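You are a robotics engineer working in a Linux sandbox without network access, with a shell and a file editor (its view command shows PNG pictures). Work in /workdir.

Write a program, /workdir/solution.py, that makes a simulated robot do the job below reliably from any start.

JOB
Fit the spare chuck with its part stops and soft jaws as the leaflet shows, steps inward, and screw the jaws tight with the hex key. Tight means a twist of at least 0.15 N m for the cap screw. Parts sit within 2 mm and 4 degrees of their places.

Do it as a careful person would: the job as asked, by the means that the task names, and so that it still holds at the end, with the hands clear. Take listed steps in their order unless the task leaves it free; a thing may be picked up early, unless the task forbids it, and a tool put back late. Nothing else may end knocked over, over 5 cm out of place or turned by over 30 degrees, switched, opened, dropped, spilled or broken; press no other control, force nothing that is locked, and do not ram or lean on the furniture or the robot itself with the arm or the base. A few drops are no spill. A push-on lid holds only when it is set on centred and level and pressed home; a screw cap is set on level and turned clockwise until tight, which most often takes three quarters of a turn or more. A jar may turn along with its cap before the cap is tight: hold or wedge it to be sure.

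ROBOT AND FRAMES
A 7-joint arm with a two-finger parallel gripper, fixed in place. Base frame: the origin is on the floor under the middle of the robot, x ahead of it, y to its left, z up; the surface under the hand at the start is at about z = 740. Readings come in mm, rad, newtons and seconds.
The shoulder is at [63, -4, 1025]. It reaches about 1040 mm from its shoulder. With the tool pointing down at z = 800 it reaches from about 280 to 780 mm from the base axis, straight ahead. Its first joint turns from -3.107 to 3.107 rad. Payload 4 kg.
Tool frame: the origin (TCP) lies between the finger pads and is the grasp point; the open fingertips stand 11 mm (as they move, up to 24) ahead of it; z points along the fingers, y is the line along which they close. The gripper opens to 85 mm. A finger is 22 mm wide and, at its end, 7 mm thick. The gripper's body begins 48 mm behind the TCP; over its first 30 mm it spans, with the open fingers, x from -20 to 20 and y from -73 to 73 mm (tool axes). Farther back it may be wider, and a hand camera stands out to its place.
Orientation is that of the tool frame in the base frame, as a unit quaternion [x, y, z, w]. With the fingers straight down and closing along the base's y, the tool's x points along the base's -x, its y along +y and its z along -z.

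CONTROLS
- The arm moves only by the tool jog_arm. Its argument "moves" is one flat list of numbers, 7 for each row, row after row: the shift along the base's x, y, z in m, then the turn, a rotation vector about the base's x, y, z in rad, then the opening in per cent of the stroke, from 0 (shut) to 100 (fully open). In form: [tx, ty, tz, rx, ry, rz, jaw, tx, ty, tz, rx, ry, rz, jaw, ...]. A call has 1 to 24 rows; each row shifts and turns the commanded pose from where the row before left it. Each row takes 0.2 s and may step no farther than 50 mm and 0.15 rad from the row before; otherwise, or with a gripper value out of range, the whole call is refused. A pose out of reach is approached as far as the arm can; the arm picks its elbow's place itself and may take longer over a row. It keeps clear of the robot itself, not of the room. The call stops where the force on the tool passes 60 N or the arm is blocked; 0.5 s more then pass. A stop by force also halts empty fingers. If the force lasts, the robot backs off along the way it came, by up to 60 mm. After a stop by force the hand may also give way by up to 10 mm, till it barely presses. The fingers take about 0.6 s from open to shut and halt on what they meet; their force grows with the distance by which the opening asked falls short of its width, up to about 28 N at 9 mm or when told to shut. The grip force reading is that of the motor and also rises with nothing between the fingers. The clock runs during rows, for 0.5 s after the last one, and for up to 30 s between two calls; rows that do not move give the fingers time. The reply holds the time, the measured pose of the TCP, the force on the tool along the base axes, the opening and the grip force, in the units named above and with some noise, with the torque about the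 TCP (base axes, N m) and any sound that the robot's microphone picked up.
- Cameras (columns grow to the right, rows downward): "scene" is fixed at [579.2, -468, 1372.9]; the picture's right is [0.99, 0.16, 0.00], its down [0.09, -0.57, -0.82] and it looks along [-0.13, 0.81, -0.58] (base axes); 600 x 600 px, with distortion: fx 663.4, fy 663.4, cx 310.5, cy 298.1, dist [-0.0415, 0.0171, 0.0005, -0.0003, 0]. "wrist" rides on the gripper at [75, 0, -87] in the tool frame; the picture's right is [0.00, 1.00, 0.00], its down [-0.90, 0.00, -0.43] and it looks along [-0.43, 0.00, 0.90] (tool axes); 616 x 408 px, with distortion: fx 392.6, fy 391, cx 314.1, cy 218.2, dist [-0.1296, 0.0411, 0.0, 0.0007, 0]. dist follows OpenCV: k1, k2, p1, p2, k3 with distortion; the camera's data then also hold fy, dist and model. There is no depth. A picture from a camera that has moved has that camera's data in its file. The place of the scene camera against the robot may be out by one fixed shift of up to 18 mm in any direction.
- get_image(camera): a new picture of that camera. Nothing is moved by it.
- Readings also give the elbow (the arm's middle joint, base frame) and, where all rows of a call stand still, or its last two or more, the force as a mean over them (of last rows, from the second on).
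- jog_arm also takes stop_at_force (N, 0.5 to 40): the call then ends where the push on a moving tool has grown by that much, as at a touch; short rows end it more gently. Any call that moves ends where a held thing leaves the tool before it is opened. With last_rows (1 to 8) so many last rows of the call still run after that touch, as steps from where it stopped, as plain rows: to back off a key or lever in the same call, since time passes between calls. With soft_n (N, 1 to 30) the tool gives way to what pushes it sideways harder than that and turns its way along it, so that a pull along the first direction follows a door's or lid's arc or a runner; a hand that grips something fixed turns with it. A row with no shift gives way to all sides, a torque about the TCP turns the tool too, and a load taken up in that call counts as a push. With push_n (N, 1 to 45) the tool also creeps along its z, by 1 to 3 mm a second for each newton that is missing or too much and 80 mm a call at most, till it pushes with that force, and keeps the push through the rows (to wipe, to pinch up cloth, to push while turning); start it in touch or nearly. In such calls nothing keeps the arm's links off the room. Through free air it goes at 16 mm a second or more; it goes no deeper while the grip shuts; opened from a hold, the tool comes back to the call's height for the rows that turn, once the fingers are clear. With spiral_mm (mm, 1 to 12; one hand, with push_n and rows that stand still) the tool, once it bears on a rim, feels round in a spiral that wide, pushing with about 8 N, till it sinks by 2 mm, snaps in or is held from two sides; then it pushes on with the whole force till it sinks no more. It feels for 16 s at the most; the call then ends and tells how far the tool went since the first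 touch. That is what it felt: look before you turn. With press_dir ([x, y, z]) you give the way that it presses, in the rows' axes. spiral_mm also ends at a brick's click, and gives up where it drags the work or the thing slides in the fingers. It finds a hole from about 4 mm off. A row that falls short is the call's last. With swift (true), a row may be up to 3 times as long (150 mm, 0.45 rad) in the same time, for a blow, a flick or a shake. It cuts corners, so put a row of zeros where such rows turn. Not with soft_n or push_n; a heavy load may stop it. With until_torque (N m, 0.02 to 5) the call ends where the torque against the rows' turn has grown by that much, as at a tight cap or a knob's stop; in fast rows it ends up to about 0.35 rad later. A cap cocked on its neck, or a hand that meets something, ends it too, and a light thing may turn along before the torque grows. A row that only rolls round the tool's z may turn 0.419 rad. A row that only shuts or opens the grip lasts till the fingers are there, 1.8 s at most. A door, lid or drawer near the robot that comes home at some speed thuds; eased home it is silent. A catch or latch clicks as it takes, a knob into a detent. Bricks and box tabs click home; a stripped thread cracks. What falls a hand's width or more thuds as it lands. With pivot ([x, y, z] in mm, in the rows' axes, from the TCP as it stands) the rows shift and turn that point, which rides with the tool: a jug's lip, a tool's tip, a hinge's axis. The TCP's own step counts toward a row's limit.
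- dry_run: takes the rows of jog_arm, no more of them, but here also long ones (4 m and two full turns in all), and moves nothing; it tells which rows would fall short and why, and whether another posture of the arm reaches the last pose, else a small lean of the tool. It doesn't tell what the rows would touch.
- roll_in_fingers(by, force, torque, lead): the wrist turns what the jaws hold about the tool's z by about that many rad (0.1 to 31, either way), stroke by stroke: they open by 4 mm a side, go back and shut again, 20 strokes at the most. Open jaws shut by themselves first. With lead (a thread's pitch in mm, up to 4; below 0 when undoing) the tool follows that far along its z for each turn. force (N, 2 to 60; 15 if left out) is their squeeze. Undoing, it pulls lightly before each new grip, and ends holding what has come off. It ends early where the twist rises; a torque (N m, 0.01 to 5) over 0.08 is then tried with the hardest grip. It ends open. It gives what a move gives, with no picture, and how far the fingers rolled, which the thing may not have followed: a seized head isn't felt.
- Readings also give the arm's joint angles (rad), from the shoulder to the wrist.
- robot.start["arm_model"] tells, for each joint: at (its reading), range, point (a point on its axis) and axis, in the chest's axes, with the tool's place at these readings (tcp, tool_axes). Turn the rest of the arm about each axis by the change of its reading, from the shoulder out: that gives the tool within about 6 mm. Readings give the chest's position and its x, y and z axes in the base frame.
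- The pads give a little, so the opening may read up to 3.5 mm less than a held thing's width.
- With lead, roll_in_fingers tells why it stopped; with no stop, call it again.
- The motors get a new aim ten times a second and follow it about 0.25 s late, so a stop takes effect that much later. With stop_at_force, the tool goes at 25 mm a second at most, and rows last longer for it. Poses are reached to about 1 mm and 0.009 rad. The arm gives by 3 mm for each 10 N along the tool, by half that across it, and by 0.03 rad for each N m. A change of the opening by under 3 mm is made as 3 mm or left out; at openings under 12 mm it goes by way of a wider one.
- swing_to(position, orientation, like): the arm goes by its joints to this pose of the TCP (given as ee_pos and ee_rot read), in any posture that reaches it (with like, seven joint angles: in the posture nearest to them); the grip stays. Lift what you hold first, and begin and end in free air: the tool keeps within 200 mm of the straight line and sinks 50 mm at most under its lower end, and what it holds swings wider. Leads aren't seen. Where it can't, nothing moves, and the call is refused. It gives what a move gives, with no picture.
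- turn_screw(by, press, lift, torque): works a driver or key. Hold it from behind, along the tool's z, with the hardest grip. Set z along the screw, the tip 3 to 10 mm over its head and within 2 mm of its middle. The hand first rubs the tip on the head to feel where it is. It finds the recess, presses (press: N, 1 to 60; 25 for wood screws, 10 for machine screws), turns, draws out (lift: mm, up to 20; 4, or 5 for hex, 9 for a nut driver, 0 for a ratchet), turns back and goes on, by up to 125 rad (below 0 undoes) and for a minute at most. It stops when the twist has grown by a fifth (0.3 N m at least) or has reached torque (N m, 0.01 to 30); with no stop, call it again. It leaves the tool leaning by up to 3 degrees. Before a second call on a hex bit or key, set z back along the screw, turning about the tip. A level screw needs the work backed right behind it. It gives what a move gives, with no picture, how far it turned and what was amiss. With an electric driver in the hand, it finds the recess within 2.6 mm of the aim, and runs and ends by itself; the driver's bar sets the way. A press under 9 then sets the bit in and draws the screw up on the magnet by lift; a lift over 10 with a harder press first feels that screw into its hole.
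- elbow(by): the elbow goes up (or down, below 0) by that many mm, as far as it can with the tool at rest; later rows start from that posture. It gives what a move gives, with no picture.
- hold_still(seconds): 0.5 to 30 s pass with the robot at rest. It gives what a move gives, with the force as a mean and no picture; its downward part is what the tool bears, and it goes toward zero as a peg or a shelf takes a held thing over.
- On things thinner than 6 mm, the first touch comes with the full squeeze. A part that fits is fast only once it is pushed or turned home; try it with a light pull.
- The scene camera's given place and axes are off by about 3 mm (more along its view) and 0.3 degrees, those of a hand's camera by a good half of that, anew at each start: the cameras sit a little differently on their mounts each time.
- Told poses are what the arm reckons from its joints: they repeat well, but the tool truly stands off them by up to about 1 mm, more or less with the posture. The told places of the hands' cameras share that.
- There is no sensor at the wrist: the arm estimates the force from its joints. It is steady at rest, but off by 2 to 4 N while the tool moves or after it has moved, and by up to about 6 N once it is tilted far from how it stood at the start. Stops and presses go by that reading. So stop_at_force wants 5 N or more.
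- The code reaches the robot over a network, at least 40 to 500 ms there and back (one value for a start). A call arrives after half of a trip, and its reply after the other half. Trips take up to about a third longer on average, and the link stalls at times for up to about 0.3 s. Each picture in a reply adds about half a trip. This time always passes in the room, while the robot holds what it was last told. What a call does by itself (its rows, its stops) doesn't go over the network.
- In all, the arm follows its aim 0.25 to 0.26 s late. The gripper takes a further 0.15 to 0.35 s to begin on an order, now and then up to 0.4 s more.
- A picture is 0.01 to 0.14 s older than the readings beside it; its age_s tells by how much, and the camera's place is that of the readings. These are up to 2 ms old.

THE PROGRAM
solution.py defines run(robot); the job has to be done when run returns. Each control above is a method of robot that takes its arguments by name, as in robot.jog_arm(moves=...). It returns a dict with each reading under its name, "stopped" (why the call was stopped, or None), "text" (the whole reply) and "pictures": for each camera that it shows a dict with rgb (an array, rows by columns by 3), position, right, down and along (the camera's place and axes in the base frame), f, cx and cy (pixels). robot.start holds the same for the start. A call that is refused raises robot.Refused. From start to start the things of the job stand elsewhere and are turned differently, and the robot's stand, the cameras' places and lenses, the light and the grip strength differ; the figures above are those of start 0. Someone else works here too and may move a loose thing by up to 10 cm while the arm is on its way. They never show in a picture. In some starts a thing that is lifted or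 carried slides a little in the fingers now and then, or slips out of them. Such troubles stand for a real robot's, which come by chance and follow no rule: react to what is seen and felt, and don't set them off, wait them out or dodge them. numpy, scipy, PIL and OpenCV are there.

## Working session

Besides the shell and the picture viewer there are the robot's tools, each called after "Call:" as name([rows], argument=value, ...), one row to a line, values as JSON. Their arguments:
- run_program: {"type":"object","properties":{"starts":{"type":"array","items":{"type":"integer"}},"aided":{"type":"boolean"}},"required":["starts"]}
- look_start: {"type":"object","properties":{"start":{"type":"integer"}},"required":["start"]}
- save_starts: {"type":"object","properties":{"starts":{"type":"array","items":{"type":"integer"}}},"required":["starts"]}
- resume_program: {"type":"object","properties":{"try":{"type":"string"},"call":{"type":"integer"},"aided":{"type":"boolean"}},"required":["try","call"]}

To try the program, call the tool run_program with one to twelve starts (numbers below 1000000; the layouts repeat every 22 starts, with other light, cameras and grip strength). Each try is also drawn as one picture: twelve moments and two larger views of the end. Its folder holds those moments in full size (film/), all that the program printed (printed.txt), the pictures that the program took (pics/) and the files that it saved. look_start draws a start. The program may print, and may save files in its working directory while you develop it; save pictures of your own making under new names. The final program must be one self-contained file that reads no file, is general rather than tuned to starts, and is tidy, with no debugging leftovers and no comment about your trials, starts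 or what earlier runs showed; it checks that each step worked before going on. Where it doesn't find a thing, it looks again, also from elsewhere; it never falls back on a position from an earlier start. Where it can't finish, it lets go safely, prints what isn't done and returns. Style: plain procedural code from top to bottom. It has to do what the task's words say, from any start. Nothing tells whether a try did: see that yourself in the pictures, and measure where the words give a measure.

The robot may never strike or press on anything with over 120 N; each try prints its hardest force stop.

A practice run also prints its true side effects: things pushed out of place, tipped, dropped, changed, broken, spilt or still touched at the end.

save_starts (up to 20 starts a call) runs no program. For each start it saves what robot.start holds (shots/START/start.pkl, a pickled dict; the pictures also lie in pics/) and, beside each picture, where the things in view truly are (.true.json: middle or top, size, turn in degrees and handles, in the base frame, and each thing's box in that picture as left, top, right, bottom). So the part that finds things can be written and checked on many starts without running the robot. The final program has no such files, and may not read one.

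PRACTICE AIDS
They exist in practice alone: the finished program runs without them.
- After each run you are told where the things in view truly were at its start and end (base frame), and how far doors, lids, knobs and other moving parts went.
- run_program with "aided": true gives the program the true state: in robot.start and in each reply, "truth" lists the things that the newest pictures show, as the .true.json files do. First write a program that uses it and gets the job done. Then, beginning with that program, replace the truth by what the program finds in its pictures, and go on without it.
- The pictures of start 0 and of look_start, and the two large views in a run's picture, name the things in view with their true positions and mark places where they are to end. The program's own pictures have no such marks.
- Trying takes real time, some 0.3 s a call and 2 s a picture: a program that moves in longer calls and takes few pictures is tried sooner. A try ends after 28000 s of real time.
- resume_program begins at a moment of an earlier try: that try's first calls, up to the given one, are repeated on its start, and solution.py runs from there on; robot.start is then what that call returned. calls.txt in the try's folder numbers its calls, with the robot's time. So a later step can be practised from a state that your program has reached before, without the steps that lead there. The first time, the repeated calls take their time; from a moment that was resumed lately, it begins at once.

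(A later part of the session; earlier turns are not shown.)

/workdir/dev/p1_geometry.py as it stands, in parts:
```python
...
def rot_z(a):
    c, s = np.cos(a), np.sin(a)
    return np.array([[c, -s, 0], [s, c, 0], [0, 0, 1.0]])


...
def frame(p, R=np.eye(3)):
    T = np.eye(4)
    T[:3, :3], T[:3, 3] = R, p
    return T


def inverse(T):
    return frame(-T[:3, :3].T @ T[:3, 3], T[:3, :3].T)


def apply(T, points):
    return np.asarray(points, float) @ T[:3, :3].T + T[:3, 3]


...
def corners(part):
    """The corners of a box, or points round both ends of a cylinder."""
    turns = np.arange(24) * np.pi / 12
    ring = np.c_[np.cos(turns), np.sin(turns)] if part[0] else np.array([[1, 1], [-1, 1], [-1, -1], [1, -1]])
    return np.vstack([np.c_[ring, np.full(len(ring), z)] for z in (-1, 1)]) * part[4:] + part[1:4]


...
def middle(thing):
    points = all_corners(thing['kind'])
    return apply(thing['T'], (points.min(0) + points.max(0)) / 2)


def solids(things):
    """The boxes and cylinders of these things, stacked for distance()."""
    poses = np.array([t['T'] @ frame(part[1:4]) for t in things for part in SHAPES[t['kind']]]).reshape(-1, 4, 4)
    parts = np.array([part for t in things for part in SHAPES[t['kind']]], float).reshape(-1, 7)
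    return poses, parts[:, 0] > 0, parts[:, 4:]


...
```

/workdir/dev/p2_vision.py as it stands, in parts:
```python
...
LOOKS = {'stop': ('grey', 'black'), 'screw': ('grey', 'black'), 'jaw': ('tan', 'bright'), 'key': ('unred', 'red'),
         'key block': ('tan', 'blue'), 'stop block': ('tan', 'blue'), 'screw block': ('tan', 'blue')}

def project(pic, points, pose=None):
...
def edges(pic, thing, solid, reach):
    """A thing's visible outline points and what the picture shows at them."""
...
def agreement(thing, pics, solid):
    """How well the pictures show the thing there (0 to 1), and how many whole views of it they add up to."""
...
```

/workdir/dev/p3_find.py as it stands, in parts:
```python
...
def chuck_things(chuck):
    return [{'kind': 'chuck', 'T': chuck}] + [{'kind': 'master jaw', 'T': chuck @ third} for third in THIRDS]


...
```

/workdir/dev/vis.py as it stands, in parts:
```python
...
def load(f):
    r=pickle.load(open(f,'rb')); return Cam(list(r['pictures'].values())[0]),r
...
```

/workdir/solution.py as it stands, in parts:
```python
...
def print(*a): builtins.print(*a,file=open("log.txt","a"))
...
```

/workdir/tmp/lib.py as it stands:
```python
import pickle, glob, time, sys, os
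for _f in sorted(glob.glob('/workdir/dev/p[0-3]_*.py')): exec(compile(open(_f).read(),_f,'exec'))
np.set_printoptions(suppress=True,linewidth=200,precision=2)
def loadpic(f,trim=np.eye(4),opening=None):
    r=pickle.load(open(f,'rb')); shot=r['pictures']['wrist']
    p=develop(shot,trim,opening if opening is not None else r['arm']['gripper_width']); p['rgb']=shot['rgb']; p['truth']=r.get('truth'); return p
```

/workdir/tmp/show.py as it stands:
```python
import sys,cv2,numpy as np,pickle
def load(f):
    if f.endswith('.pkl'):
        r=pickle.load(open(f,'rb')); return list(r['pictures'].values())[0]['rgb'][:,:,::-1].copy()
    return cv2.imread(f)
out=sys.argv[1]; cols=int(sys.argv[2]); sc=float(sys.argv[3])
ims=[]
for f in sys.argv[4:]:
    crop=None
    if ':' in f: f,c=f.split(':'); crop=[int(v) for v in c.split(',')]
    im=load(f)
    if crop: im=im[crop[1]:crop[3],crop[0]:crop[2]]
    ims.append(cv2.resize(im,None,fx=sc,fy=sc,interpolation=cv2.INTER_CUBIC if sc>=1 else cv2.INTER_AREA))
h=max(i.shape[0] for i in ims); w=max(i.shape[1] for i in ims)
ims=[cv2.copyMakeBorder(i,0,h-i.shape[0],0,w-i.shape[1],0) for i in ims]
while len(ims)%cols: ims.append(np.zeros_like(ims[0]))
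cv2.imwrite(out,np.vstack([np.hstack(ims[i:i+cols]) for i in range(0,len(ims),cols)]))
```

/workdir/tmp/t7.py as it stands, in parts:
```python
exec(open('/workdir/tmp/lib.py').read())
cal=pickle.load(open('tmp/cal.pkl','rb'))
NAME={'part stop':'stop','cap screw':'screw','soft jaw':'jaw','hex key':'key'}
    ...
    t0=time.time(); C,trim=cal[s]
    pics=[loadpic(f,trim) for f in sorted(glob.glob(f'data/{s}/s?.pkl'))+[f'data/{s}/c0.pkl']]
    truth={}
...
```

View /workdir/tmp/a.png

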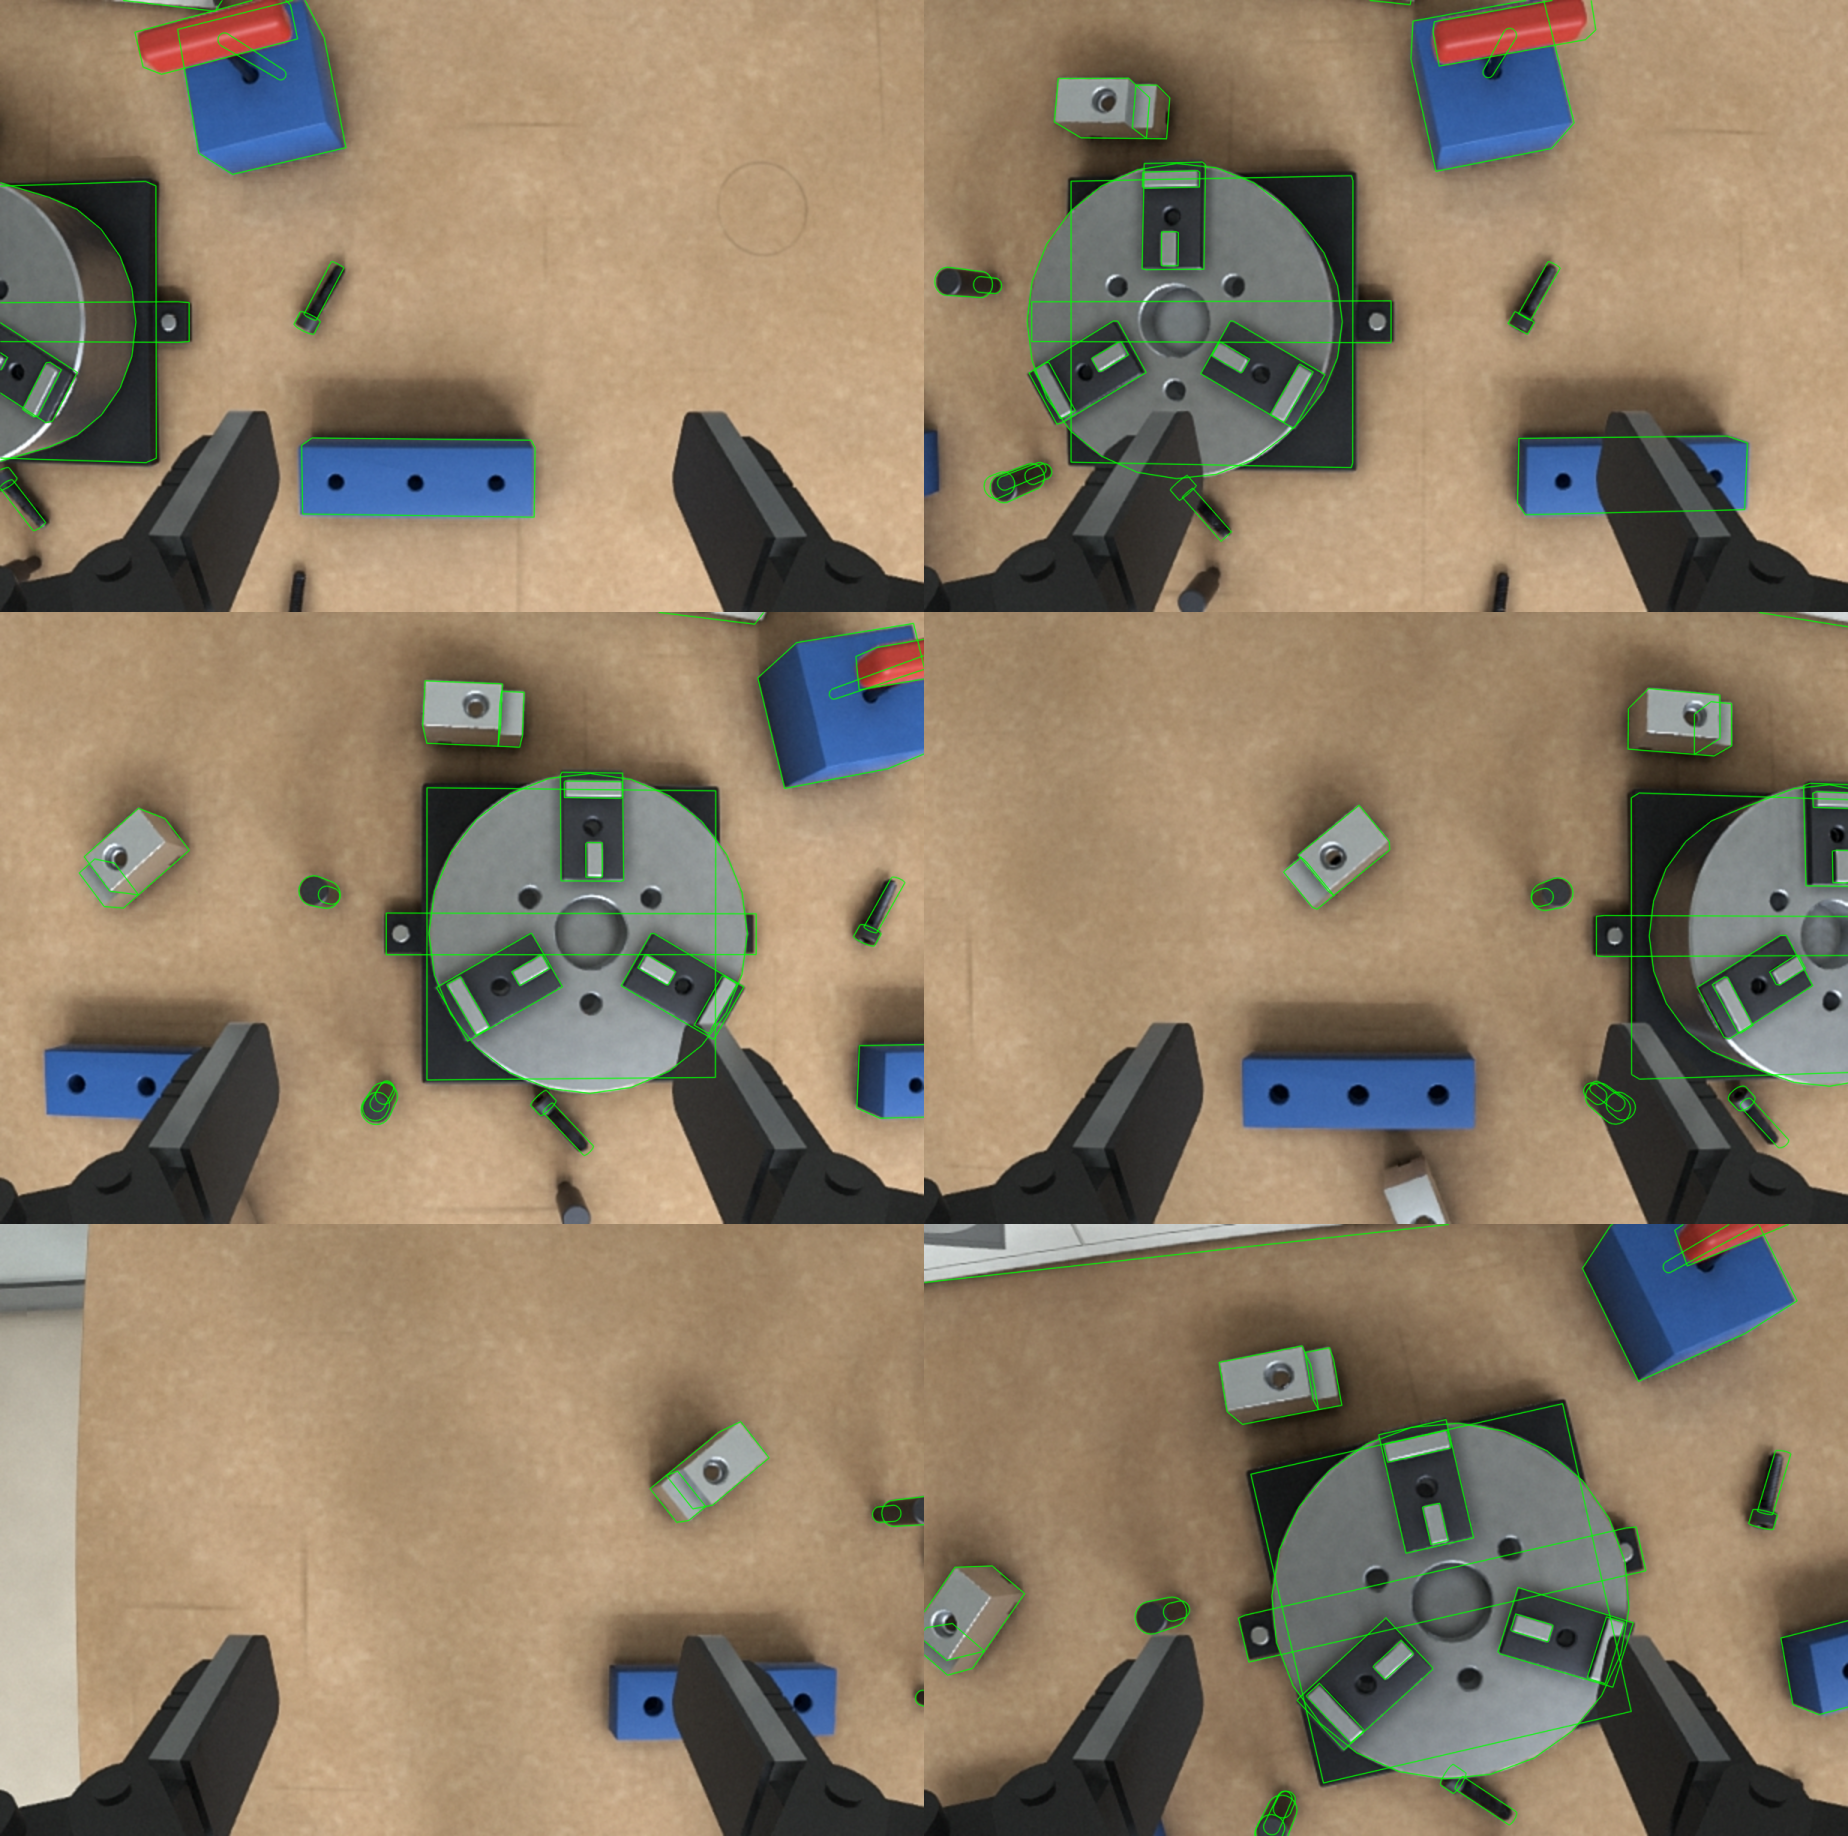

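```bash
cd /workdir; ls runs/013_start22 runs/012_start22 runs/009_start22 runs/005_start0 runs/006_start0| tr '\n' ' '; python tmp/show.py tmp/a.png 3 1 runs/013_start22/k{0,1,2,3,4,5,6,7,9}.pkl; cat runs/013_start22/log.txt | cut -c1-420 | tail -32
```

```text
runs/005_start0: calls.txt f0.pkl f14.pkl f20.pkl f30.pkl f40.pkl f60.pkl f85.pkl film film.png h0.pkl h1.pkl h2.pkl h3.pkl j0.pkl j1.pkl j2.pkl j3.pkl j4.pkl j5.pkl j6.pkl pics printed.txt s0.pkl s1.pkl s2.pkl s3.pkl s4.pkl s5.pkl solution.py w0.pkl w1.pkl w2.pkl w2s.pkl w3.pkl w4.pkl w5.pkl w5s.pkl w6.pkl w7.pkl  runs/006_start0: calls.txt film film.png j2.pkl j4.pkl j5.pkl j6.pkl k0.pkl k1.pkl k2.pkl k3.pkl k4.pkl k5.pkl k6.pkl k7.pkl k8.pkl k9.pkl k9s.pkl pics printed.txt solution.py t0.pkl t1.pkl t2.pkl w2.pkl w4.pkl w5.pkl w6.pkl w7.pkl  runs/009_start22: calls.txt film film.png j2_1.pkl j2_2.pkl j4_1.pkl j4_2.pkl j5_1.pkl j5_2.pkl j6_1.pkl j6_2.pkl k4.pkl k5.pkl k6.pkl k7.pkl k8.pkl k9.pkl k9s.pkl log.txt pics printed.txt solution.py t0.pkl u0.pkl u1.pkl u2.pkl w2.pkl w4.pkl w5.pkl w6.pkl w7.pkl  runs/012_start22: calls.txt film film.png k3.pkl k4.pkl k5.pkl k6.pkl k7.pkl k8.pkl k9.pkl k9s.pkl log.txt pics printed.txt solution.py t0.pkl u0.pkl u1.pkl u2.pkl w4.pkl w5.pkl w6.pkl w7.pkl  runs/013_start22: calls.txt film film.png k0.pkl k1.pkl k2.pkl k3.pkl k4.pkl k5.pkl k6.pkl k7.pkl k8.pkl k9.pkl log.txt pics printed.txt solution.py t0.pkl u0.pkl force: [0.2, 2.7, -1.0]
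mean force: [0.05, 1.59, 2.88]
torque: [-0.28, 0.01, -0.07]
gripper_width: 15.6
grip_force: 37.9
joint angles: [-0.042, 0.972, -1.098, 1.14, 0.799, 1.457, -0.576]
elbow: [403.9, -22.9, 1267.1]
chest position: [0.0, -0.1, 1024.7]
chest axes: [[1.0, 0.0, 0.0], [0.0, 1.0, 0.0], [0.0, 0.0, 1.0]]
turned: 0.0
stopped: the bit has found no recess
turn [584.9, 235.9, 931.2] [0.835, 0.55, -0.011, -0.01] F [0.3, 2.5, 4.4] T [-0.44, 0.3, 0.04] w 15.6 38.1 t 267.9 | the bit has found no recess | {'turned': 0.0}
t: 267.9
ee_pos: [584.9, 235.9, 931.2]
ee_rot: [0.835, 0.55, -0.011, -0.01]
force: [0.3, 2.5, 4.4]
mean force: [0.37, 2.46, 3.68]
torque: [-0.44, 0.3, 0.04]
gripper_width: 15.6
grip_force: 38.1
joint angles: [-0.051, 1.047, -1.26, 1.115, 0.944, 1.566, 0.192]
elbow: [420.0, -28.2, 1241.0]
chest position: [-0.1, -0.1, 1024.7]
chest axes: [[1.0, 0.0, 0.0001], [0.0, 1.0, 0.0001], [-0.0001, -0.0001, 1.0]]
turned: 0.0
stopped: the bit has found no recess
   TRUE {'name': 'cap screw', 'centre': [586.0, 240.0, 826.0], 'size': [13.0, 13.0, 43.0], 'yaw': -3.0, 'tilt': 0, 'foot_top_z': [804.0, 847.0]}
   TRUE {'name': 'hex key', 'centre': [584.0, 235.0, 895.0], 'size': [70.0, 16.0, 95.0], 'yaw': 67.0, 'tilt': 3, 'foot_top_z': [845.0, 944.0]}
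move [584.9 235.9 981.2] err [-0.3  0.2 -2.8] [0. 0. 0.] F [0.2, 1.2, -3.5] w 15.6 q [-0.024, 0.991, -1.262, 1.019, 0.901, 1.655, 0.239] t 271.0
   TRUE {'name': 'cap screw', 'centre': [586.0, 240.0, 826.0], 'size': [13.0, 13.0, 43.0], 'yaw': -3.0, 'tilt': 0, 'foot_top_z': [804.0, 847.0]}
   TRUE {'name': 'hex key', 'centre': [584.0, 235.0, 941.0], 'size': [70.0, 16.0, 95.0], 'yaw': 67.0, 'tilt': 3, 'foot_top_z': [892.0, 991.0]}
   TRUE {'name': 'soft jaw', 'centre': [586.0, 238.0, 822.0], 'size': [56.0, 26.0, 30.0], 'yaw': -75.0, 'tilt': 0, 'foot_top_z': [807.0, 837.0]}
```

View /workdir/tmp/a.png

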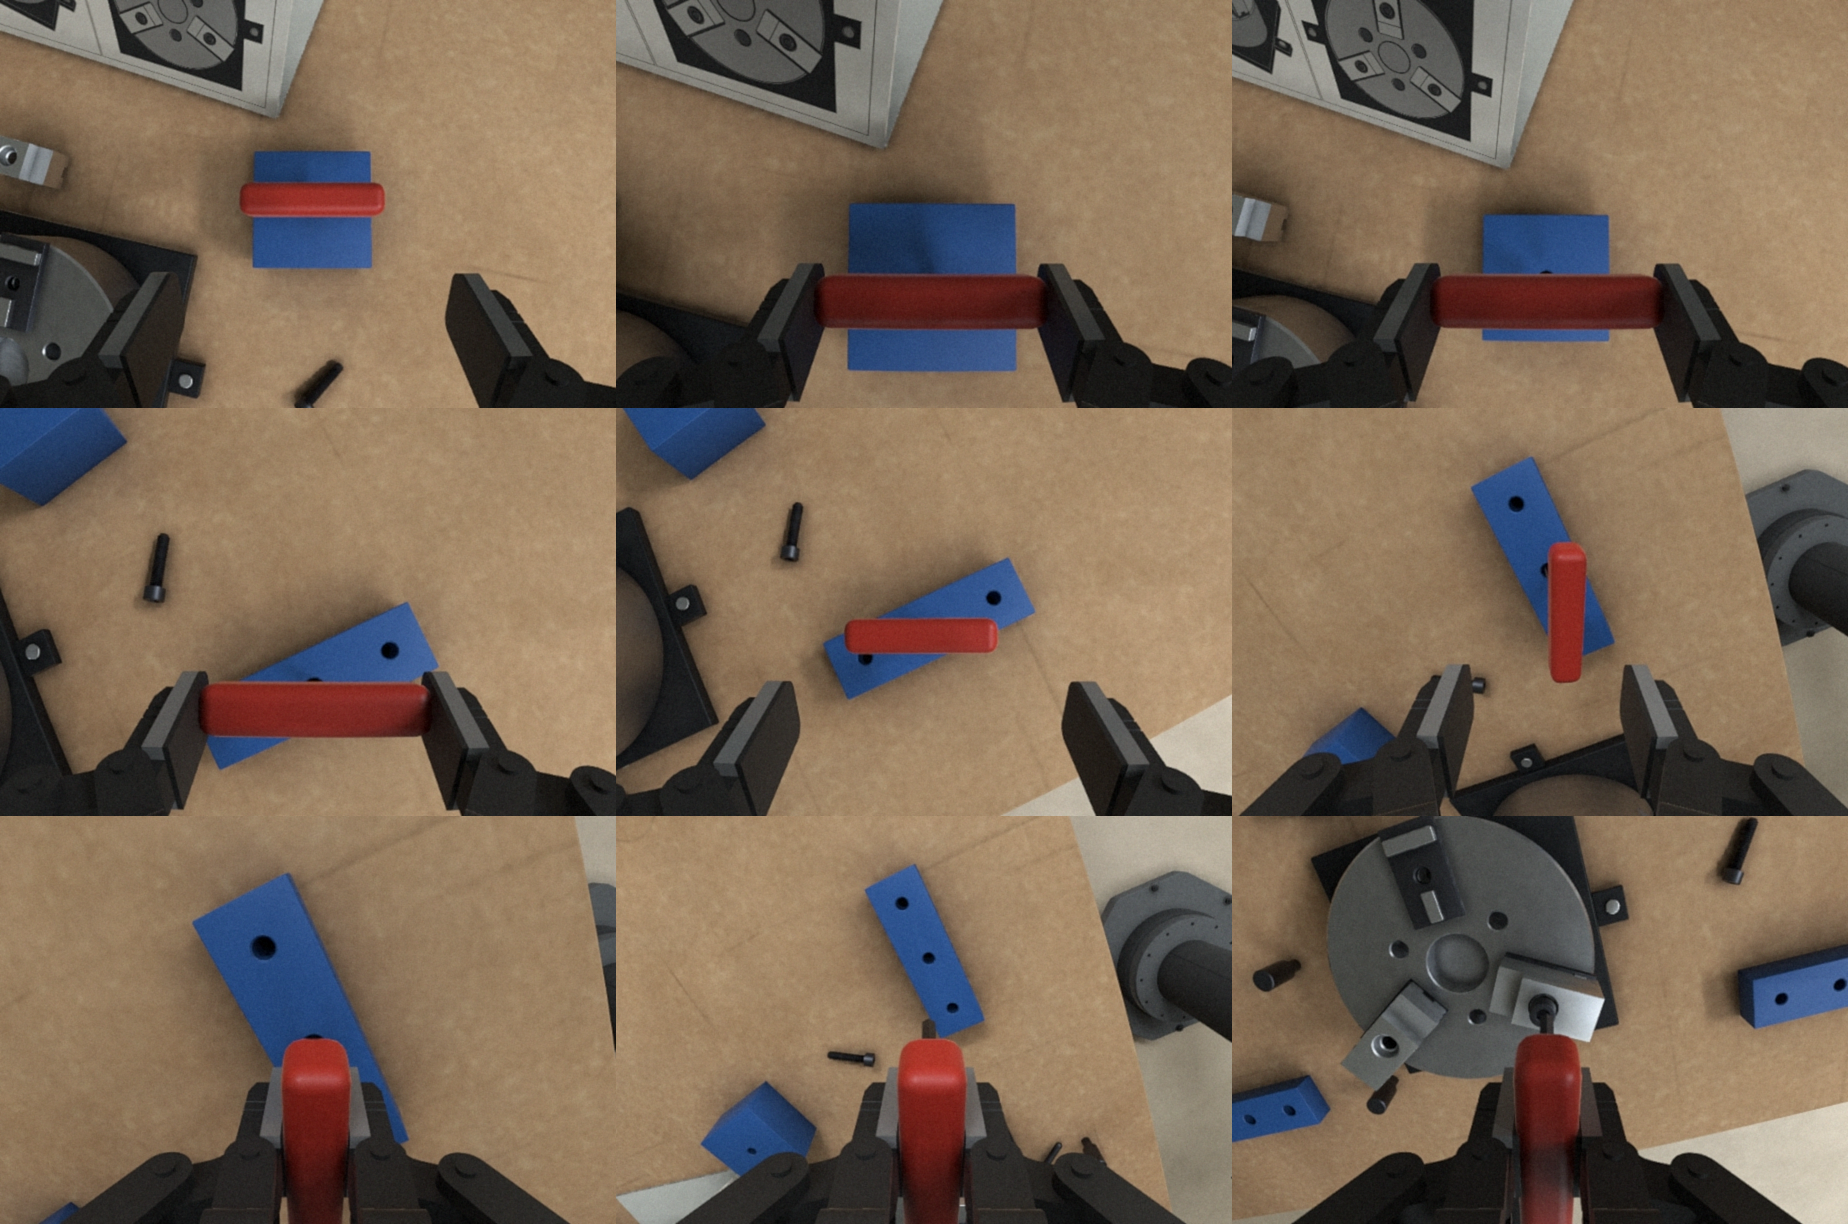

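```bash
cd /workdir; cat > tmp/t8.py <<'E'
exec(open('/workdir/tmp/lib.py').read())
cal=pickle.load(open('tmp/cal.pkl','rb'))
for s in cal:
    C,trim=cal[s]
    pics=[loadpic(f,trim) for f in sorted(glob.glob(f'data/{s}/s?.pkl'))+[f'data/{s}/c0.pkl']]
    known=chuck_things(C); solid=solids(known)
    for kind,y in (('stop block',250),('screw block',-250)):
        t={'kind':kind,'T':C@frame([-90,y,-61],rot_z(np.pi/2))}
        t=fit(t,pics,solid,[4,4,0,0,0,0.15],(6,4,3))
        marks=[edges(p,t,solid,3) for p in pics]
        o,r,f=(np.concatenate([m[n] for m in marks]) for n in ('offset','rise','filled'))
        if len(o): print(s,kind,apply(inverse(C),t['T'][:3,3]),np.round(agreement(t,pics,solid),2),'off',np.percentile(o,[10,50,90]),'rise',np.percentile(r,[10,50,90]),'fill',np.percentile(f,[10,50,90]))
E
python tmp/t8.py
```

```text
0 stop block [-89.83 250.27 -61.  ] [0.39 1.83] off [-1.17 -0.29 -0.04] rise [0.09 0.14 0.36] fill [0.   0.19 1.  ]
0 screw block [ -90.08 -250.41  -61.  ] [0.34 1.84] off [-1.   -0.34 -0.  ] rise [0.09 0.16 0.34] fill [0.   0.26 1.  ]
1 stop block [-89.82 249.91 -61.  ] [0.25 2.11] off [-3.   -2.44  0.  ] rise [0.18 0.23 0.3 ] fill [0.   0.41 1.  ]
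1 screw block [ -90.18 -250.63  -61.  ] [0.36 2.77] off [-3.   -0.49  0.08] rise [0.06 0.27 0.3 ] fill [0.   0.38 1.  ]
2 stop block [-91.3  249.82 -61.  ] [0.47 2.4 ] off [-3.   -1.12 -0.05] rise [0.21 0.3  0.34] fill [0.   0.84 1.  ]
2 screw block [ -89.93 -250.01  -61.  ] [0.16 2.34] off [-3.5  -0.39  0.04] rise [0.07 0.18 0.31] fill [0.   0.05 1.  ]
3 stop block [-91.34 249.95 -61.  ] [0.33 1.97] off [-3.   -1.5   0.26] rise [0.13 0.2  0.29] fill [0.   0.74 1.  ]
3 screw block [ -89.76 -250.1   -61.  ] [0.21 1.63] off [-3.5  -0.96 -0.16] rise [0.08 0.18 0.31] fill [0.   0.29 1.  ]
5 stop block [-91.51 250.1  -61.  ] [0.41 2.19] off [-3.   -1.    0.31] rise [0.11 0.21 0.26] fill [0.   0.68 1.  ]
5 screw block [ -88.7 -248.9  -61. ] [0.05 1.79] off [-3.   -0.31  2.72] rise [0.   0.01 0.12] fill [0.   0.01 1.  ]
8 stop block [-92.16 249.53 -61.  ] [0.48 2.76] off [-2.5  -0.78  0.03] rise [0.18 0.25 0.29] fill [0. 1. 1.]
8 screw block [ -90.1  -250.07  -61.  ] [0.18 2.4 ] off [-3.   -0.68 -0.14] rise [0.08 0.23 0.32] fill [0.   0.17 1.  ]
10 stop block [-89.83 250.09 -61.  ] [0.29 2.44] off [-3.   -0.64 -0.04] rise [0.12 0.19 0.3 ] fill [0.   0.45 1.  ]
10 screw block [ -89.61 -249.55  -61.  ] [0.34 1.83] off [-3.   -0.32 -0.05] rise [0.08 0.18 0.3 ] fill [0.   0.33 1.  ]
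11 stop block [-90.18 249.65 -61.  ] [0.39 2.91] off [-3.   -0.54 -0.08] rise [0.1  0.26 0.32] fill [0.   0.55 1.  ]
11 screw block [ -90.26 -249.43  -61.  ] [0.24 1.8 ] off [-3.47 -0.2   0.08] rise [0.1  0.17 0.33] fill [0.   0.11 1.  ]
13 stop block [-90.2  250.04 -61.  ] [0.31 2.74] off [-3.   -0.68 -0.14] rise [0.1  0.23 0.3 ] fill [0.   0.44 1.  ]
13 screw block [ -89.79 -249.98  -61.  ] [0.13 1.83] off [-3.5  -1.31 -0.07] rise [0.07 0.21 0.31] fill [0.  0.1 1. ]
15 stop block [-89.96 249.55 -61.  ] [0.35 1.73] off [-3.   -0.61 -0.06] rise [0.23 0.3  0.34] fill [0.   0.52 1.  ]
15 screw block [ -90.39 -250.47  -61.  ] [0.12 2.31] off [-3.5  -1.44 -0.07] rise [0.07 0.24 0.33] fill [0.   0.19 1.  ]
17 stop block [-90.97 250.12 -61.  ] [0.33 2.53] off [-3.   -1.    0.04] rise [0.08 0.23 0.29] fill [0.   0.58 1.  ]
17 screw block [ -89.71 -250.32  -61.  ] [0.22 2.01] off [-3.5  -0.55 -0.05] rise [0.07 0.16 0.29] fill [0.   0.14 1.  ]
18 stop block [-89.81 249.86 -61.  ] [0.3 3. ] off [-3.   -0.71 -0.14] rise [0.08 0.26 0.31] fill [0.  0.4 1. ]
18 screw block [ -90.09 -249.77  -61.  ] [0.18 2.09] off [-3.5  -1.01 -0.07] rise [0.08 0.25 0.32] fill [0.   0.23 1.  ]
```

```bash
cd /workdir; cat >> tmp/lib.py <<'E'
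def draw(pic,things,sc=2,col=(0,255,0),marks=None,im=None):
    if im is None: im=cv2.resize(pic['rgb'][:,:,::-1],None,fx=sc,fy=sc,interpolation=cv2.INTER_CUBIC)
    for t in things:
        for part in SHAPES[t['kind']]:
            uv=(project(pic,apply(t['T'],corners(part)))+0.5)*sc-0.5
            cv2.polylines(im,[cv2.convexHull(np.round(uv*16).astype(np.int32))],True,col,1,cv2.LINE_AA,4)
    for m in marks or []:
        for uv in m['uv']: cv2.circle(im,tuple(np.round(((uv+0.5)*sc-0.5)*16).astype(int)),20,(0,255,255),-1,cv2.LINE_AA,4)
    return im
def crop(pic,im,p,sc,r):
    uv=(project(pic,np.array(p,float))+0.5)*sc
    return cv2.getRectSubPix(im,(int(2*r*sc),int(2*r*sc)),(float(uv[0]),float(uv[1])))
def grid(ims,cols,f='tmp/a.png'):
    ims=list(ims)
    while len(ims)%cols: ims.append(np.zeros_like(ims[0]))
    cv2.imwrite(f,np.vstack([np.hstack(ims[i:i+cols]) for i in range(0,len(ims),cols)]))
E
cat > tmp/t8.py <<'E'
exec(open('/workdir/tmp/lib.py').read())
cal=pickle.load(open('tmp/cal.pkl','rb'))
ims=[]
for s in (1,13):
    C,trim=cal[s]
    pics=[loadpic(f,trim) for f in sorted(glob.glob(f'data/{s}/s?.pkl'))+[f'data/{s}/c0.pkl']]
    known=chuck_things(C); solid=solids(known)
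    for kind,y in (('stop block',250),('screw block',-250)):
        t={'kind':kind,'T':C@frame([-90,y,-61],rot_z(np.pi/2))}
        ms=sorted([edges(p,t,solid,4) for p in pics],key=lambda m:-m['share'])[:2]
        for m in ms:
            ims.append(crop(m['pic'],draw(m['pic'],[t],2,marks=[m]),middle(t),2,110))
grid(ims,4)
E
python tmp/t8.py
```

```text
(no output)
```

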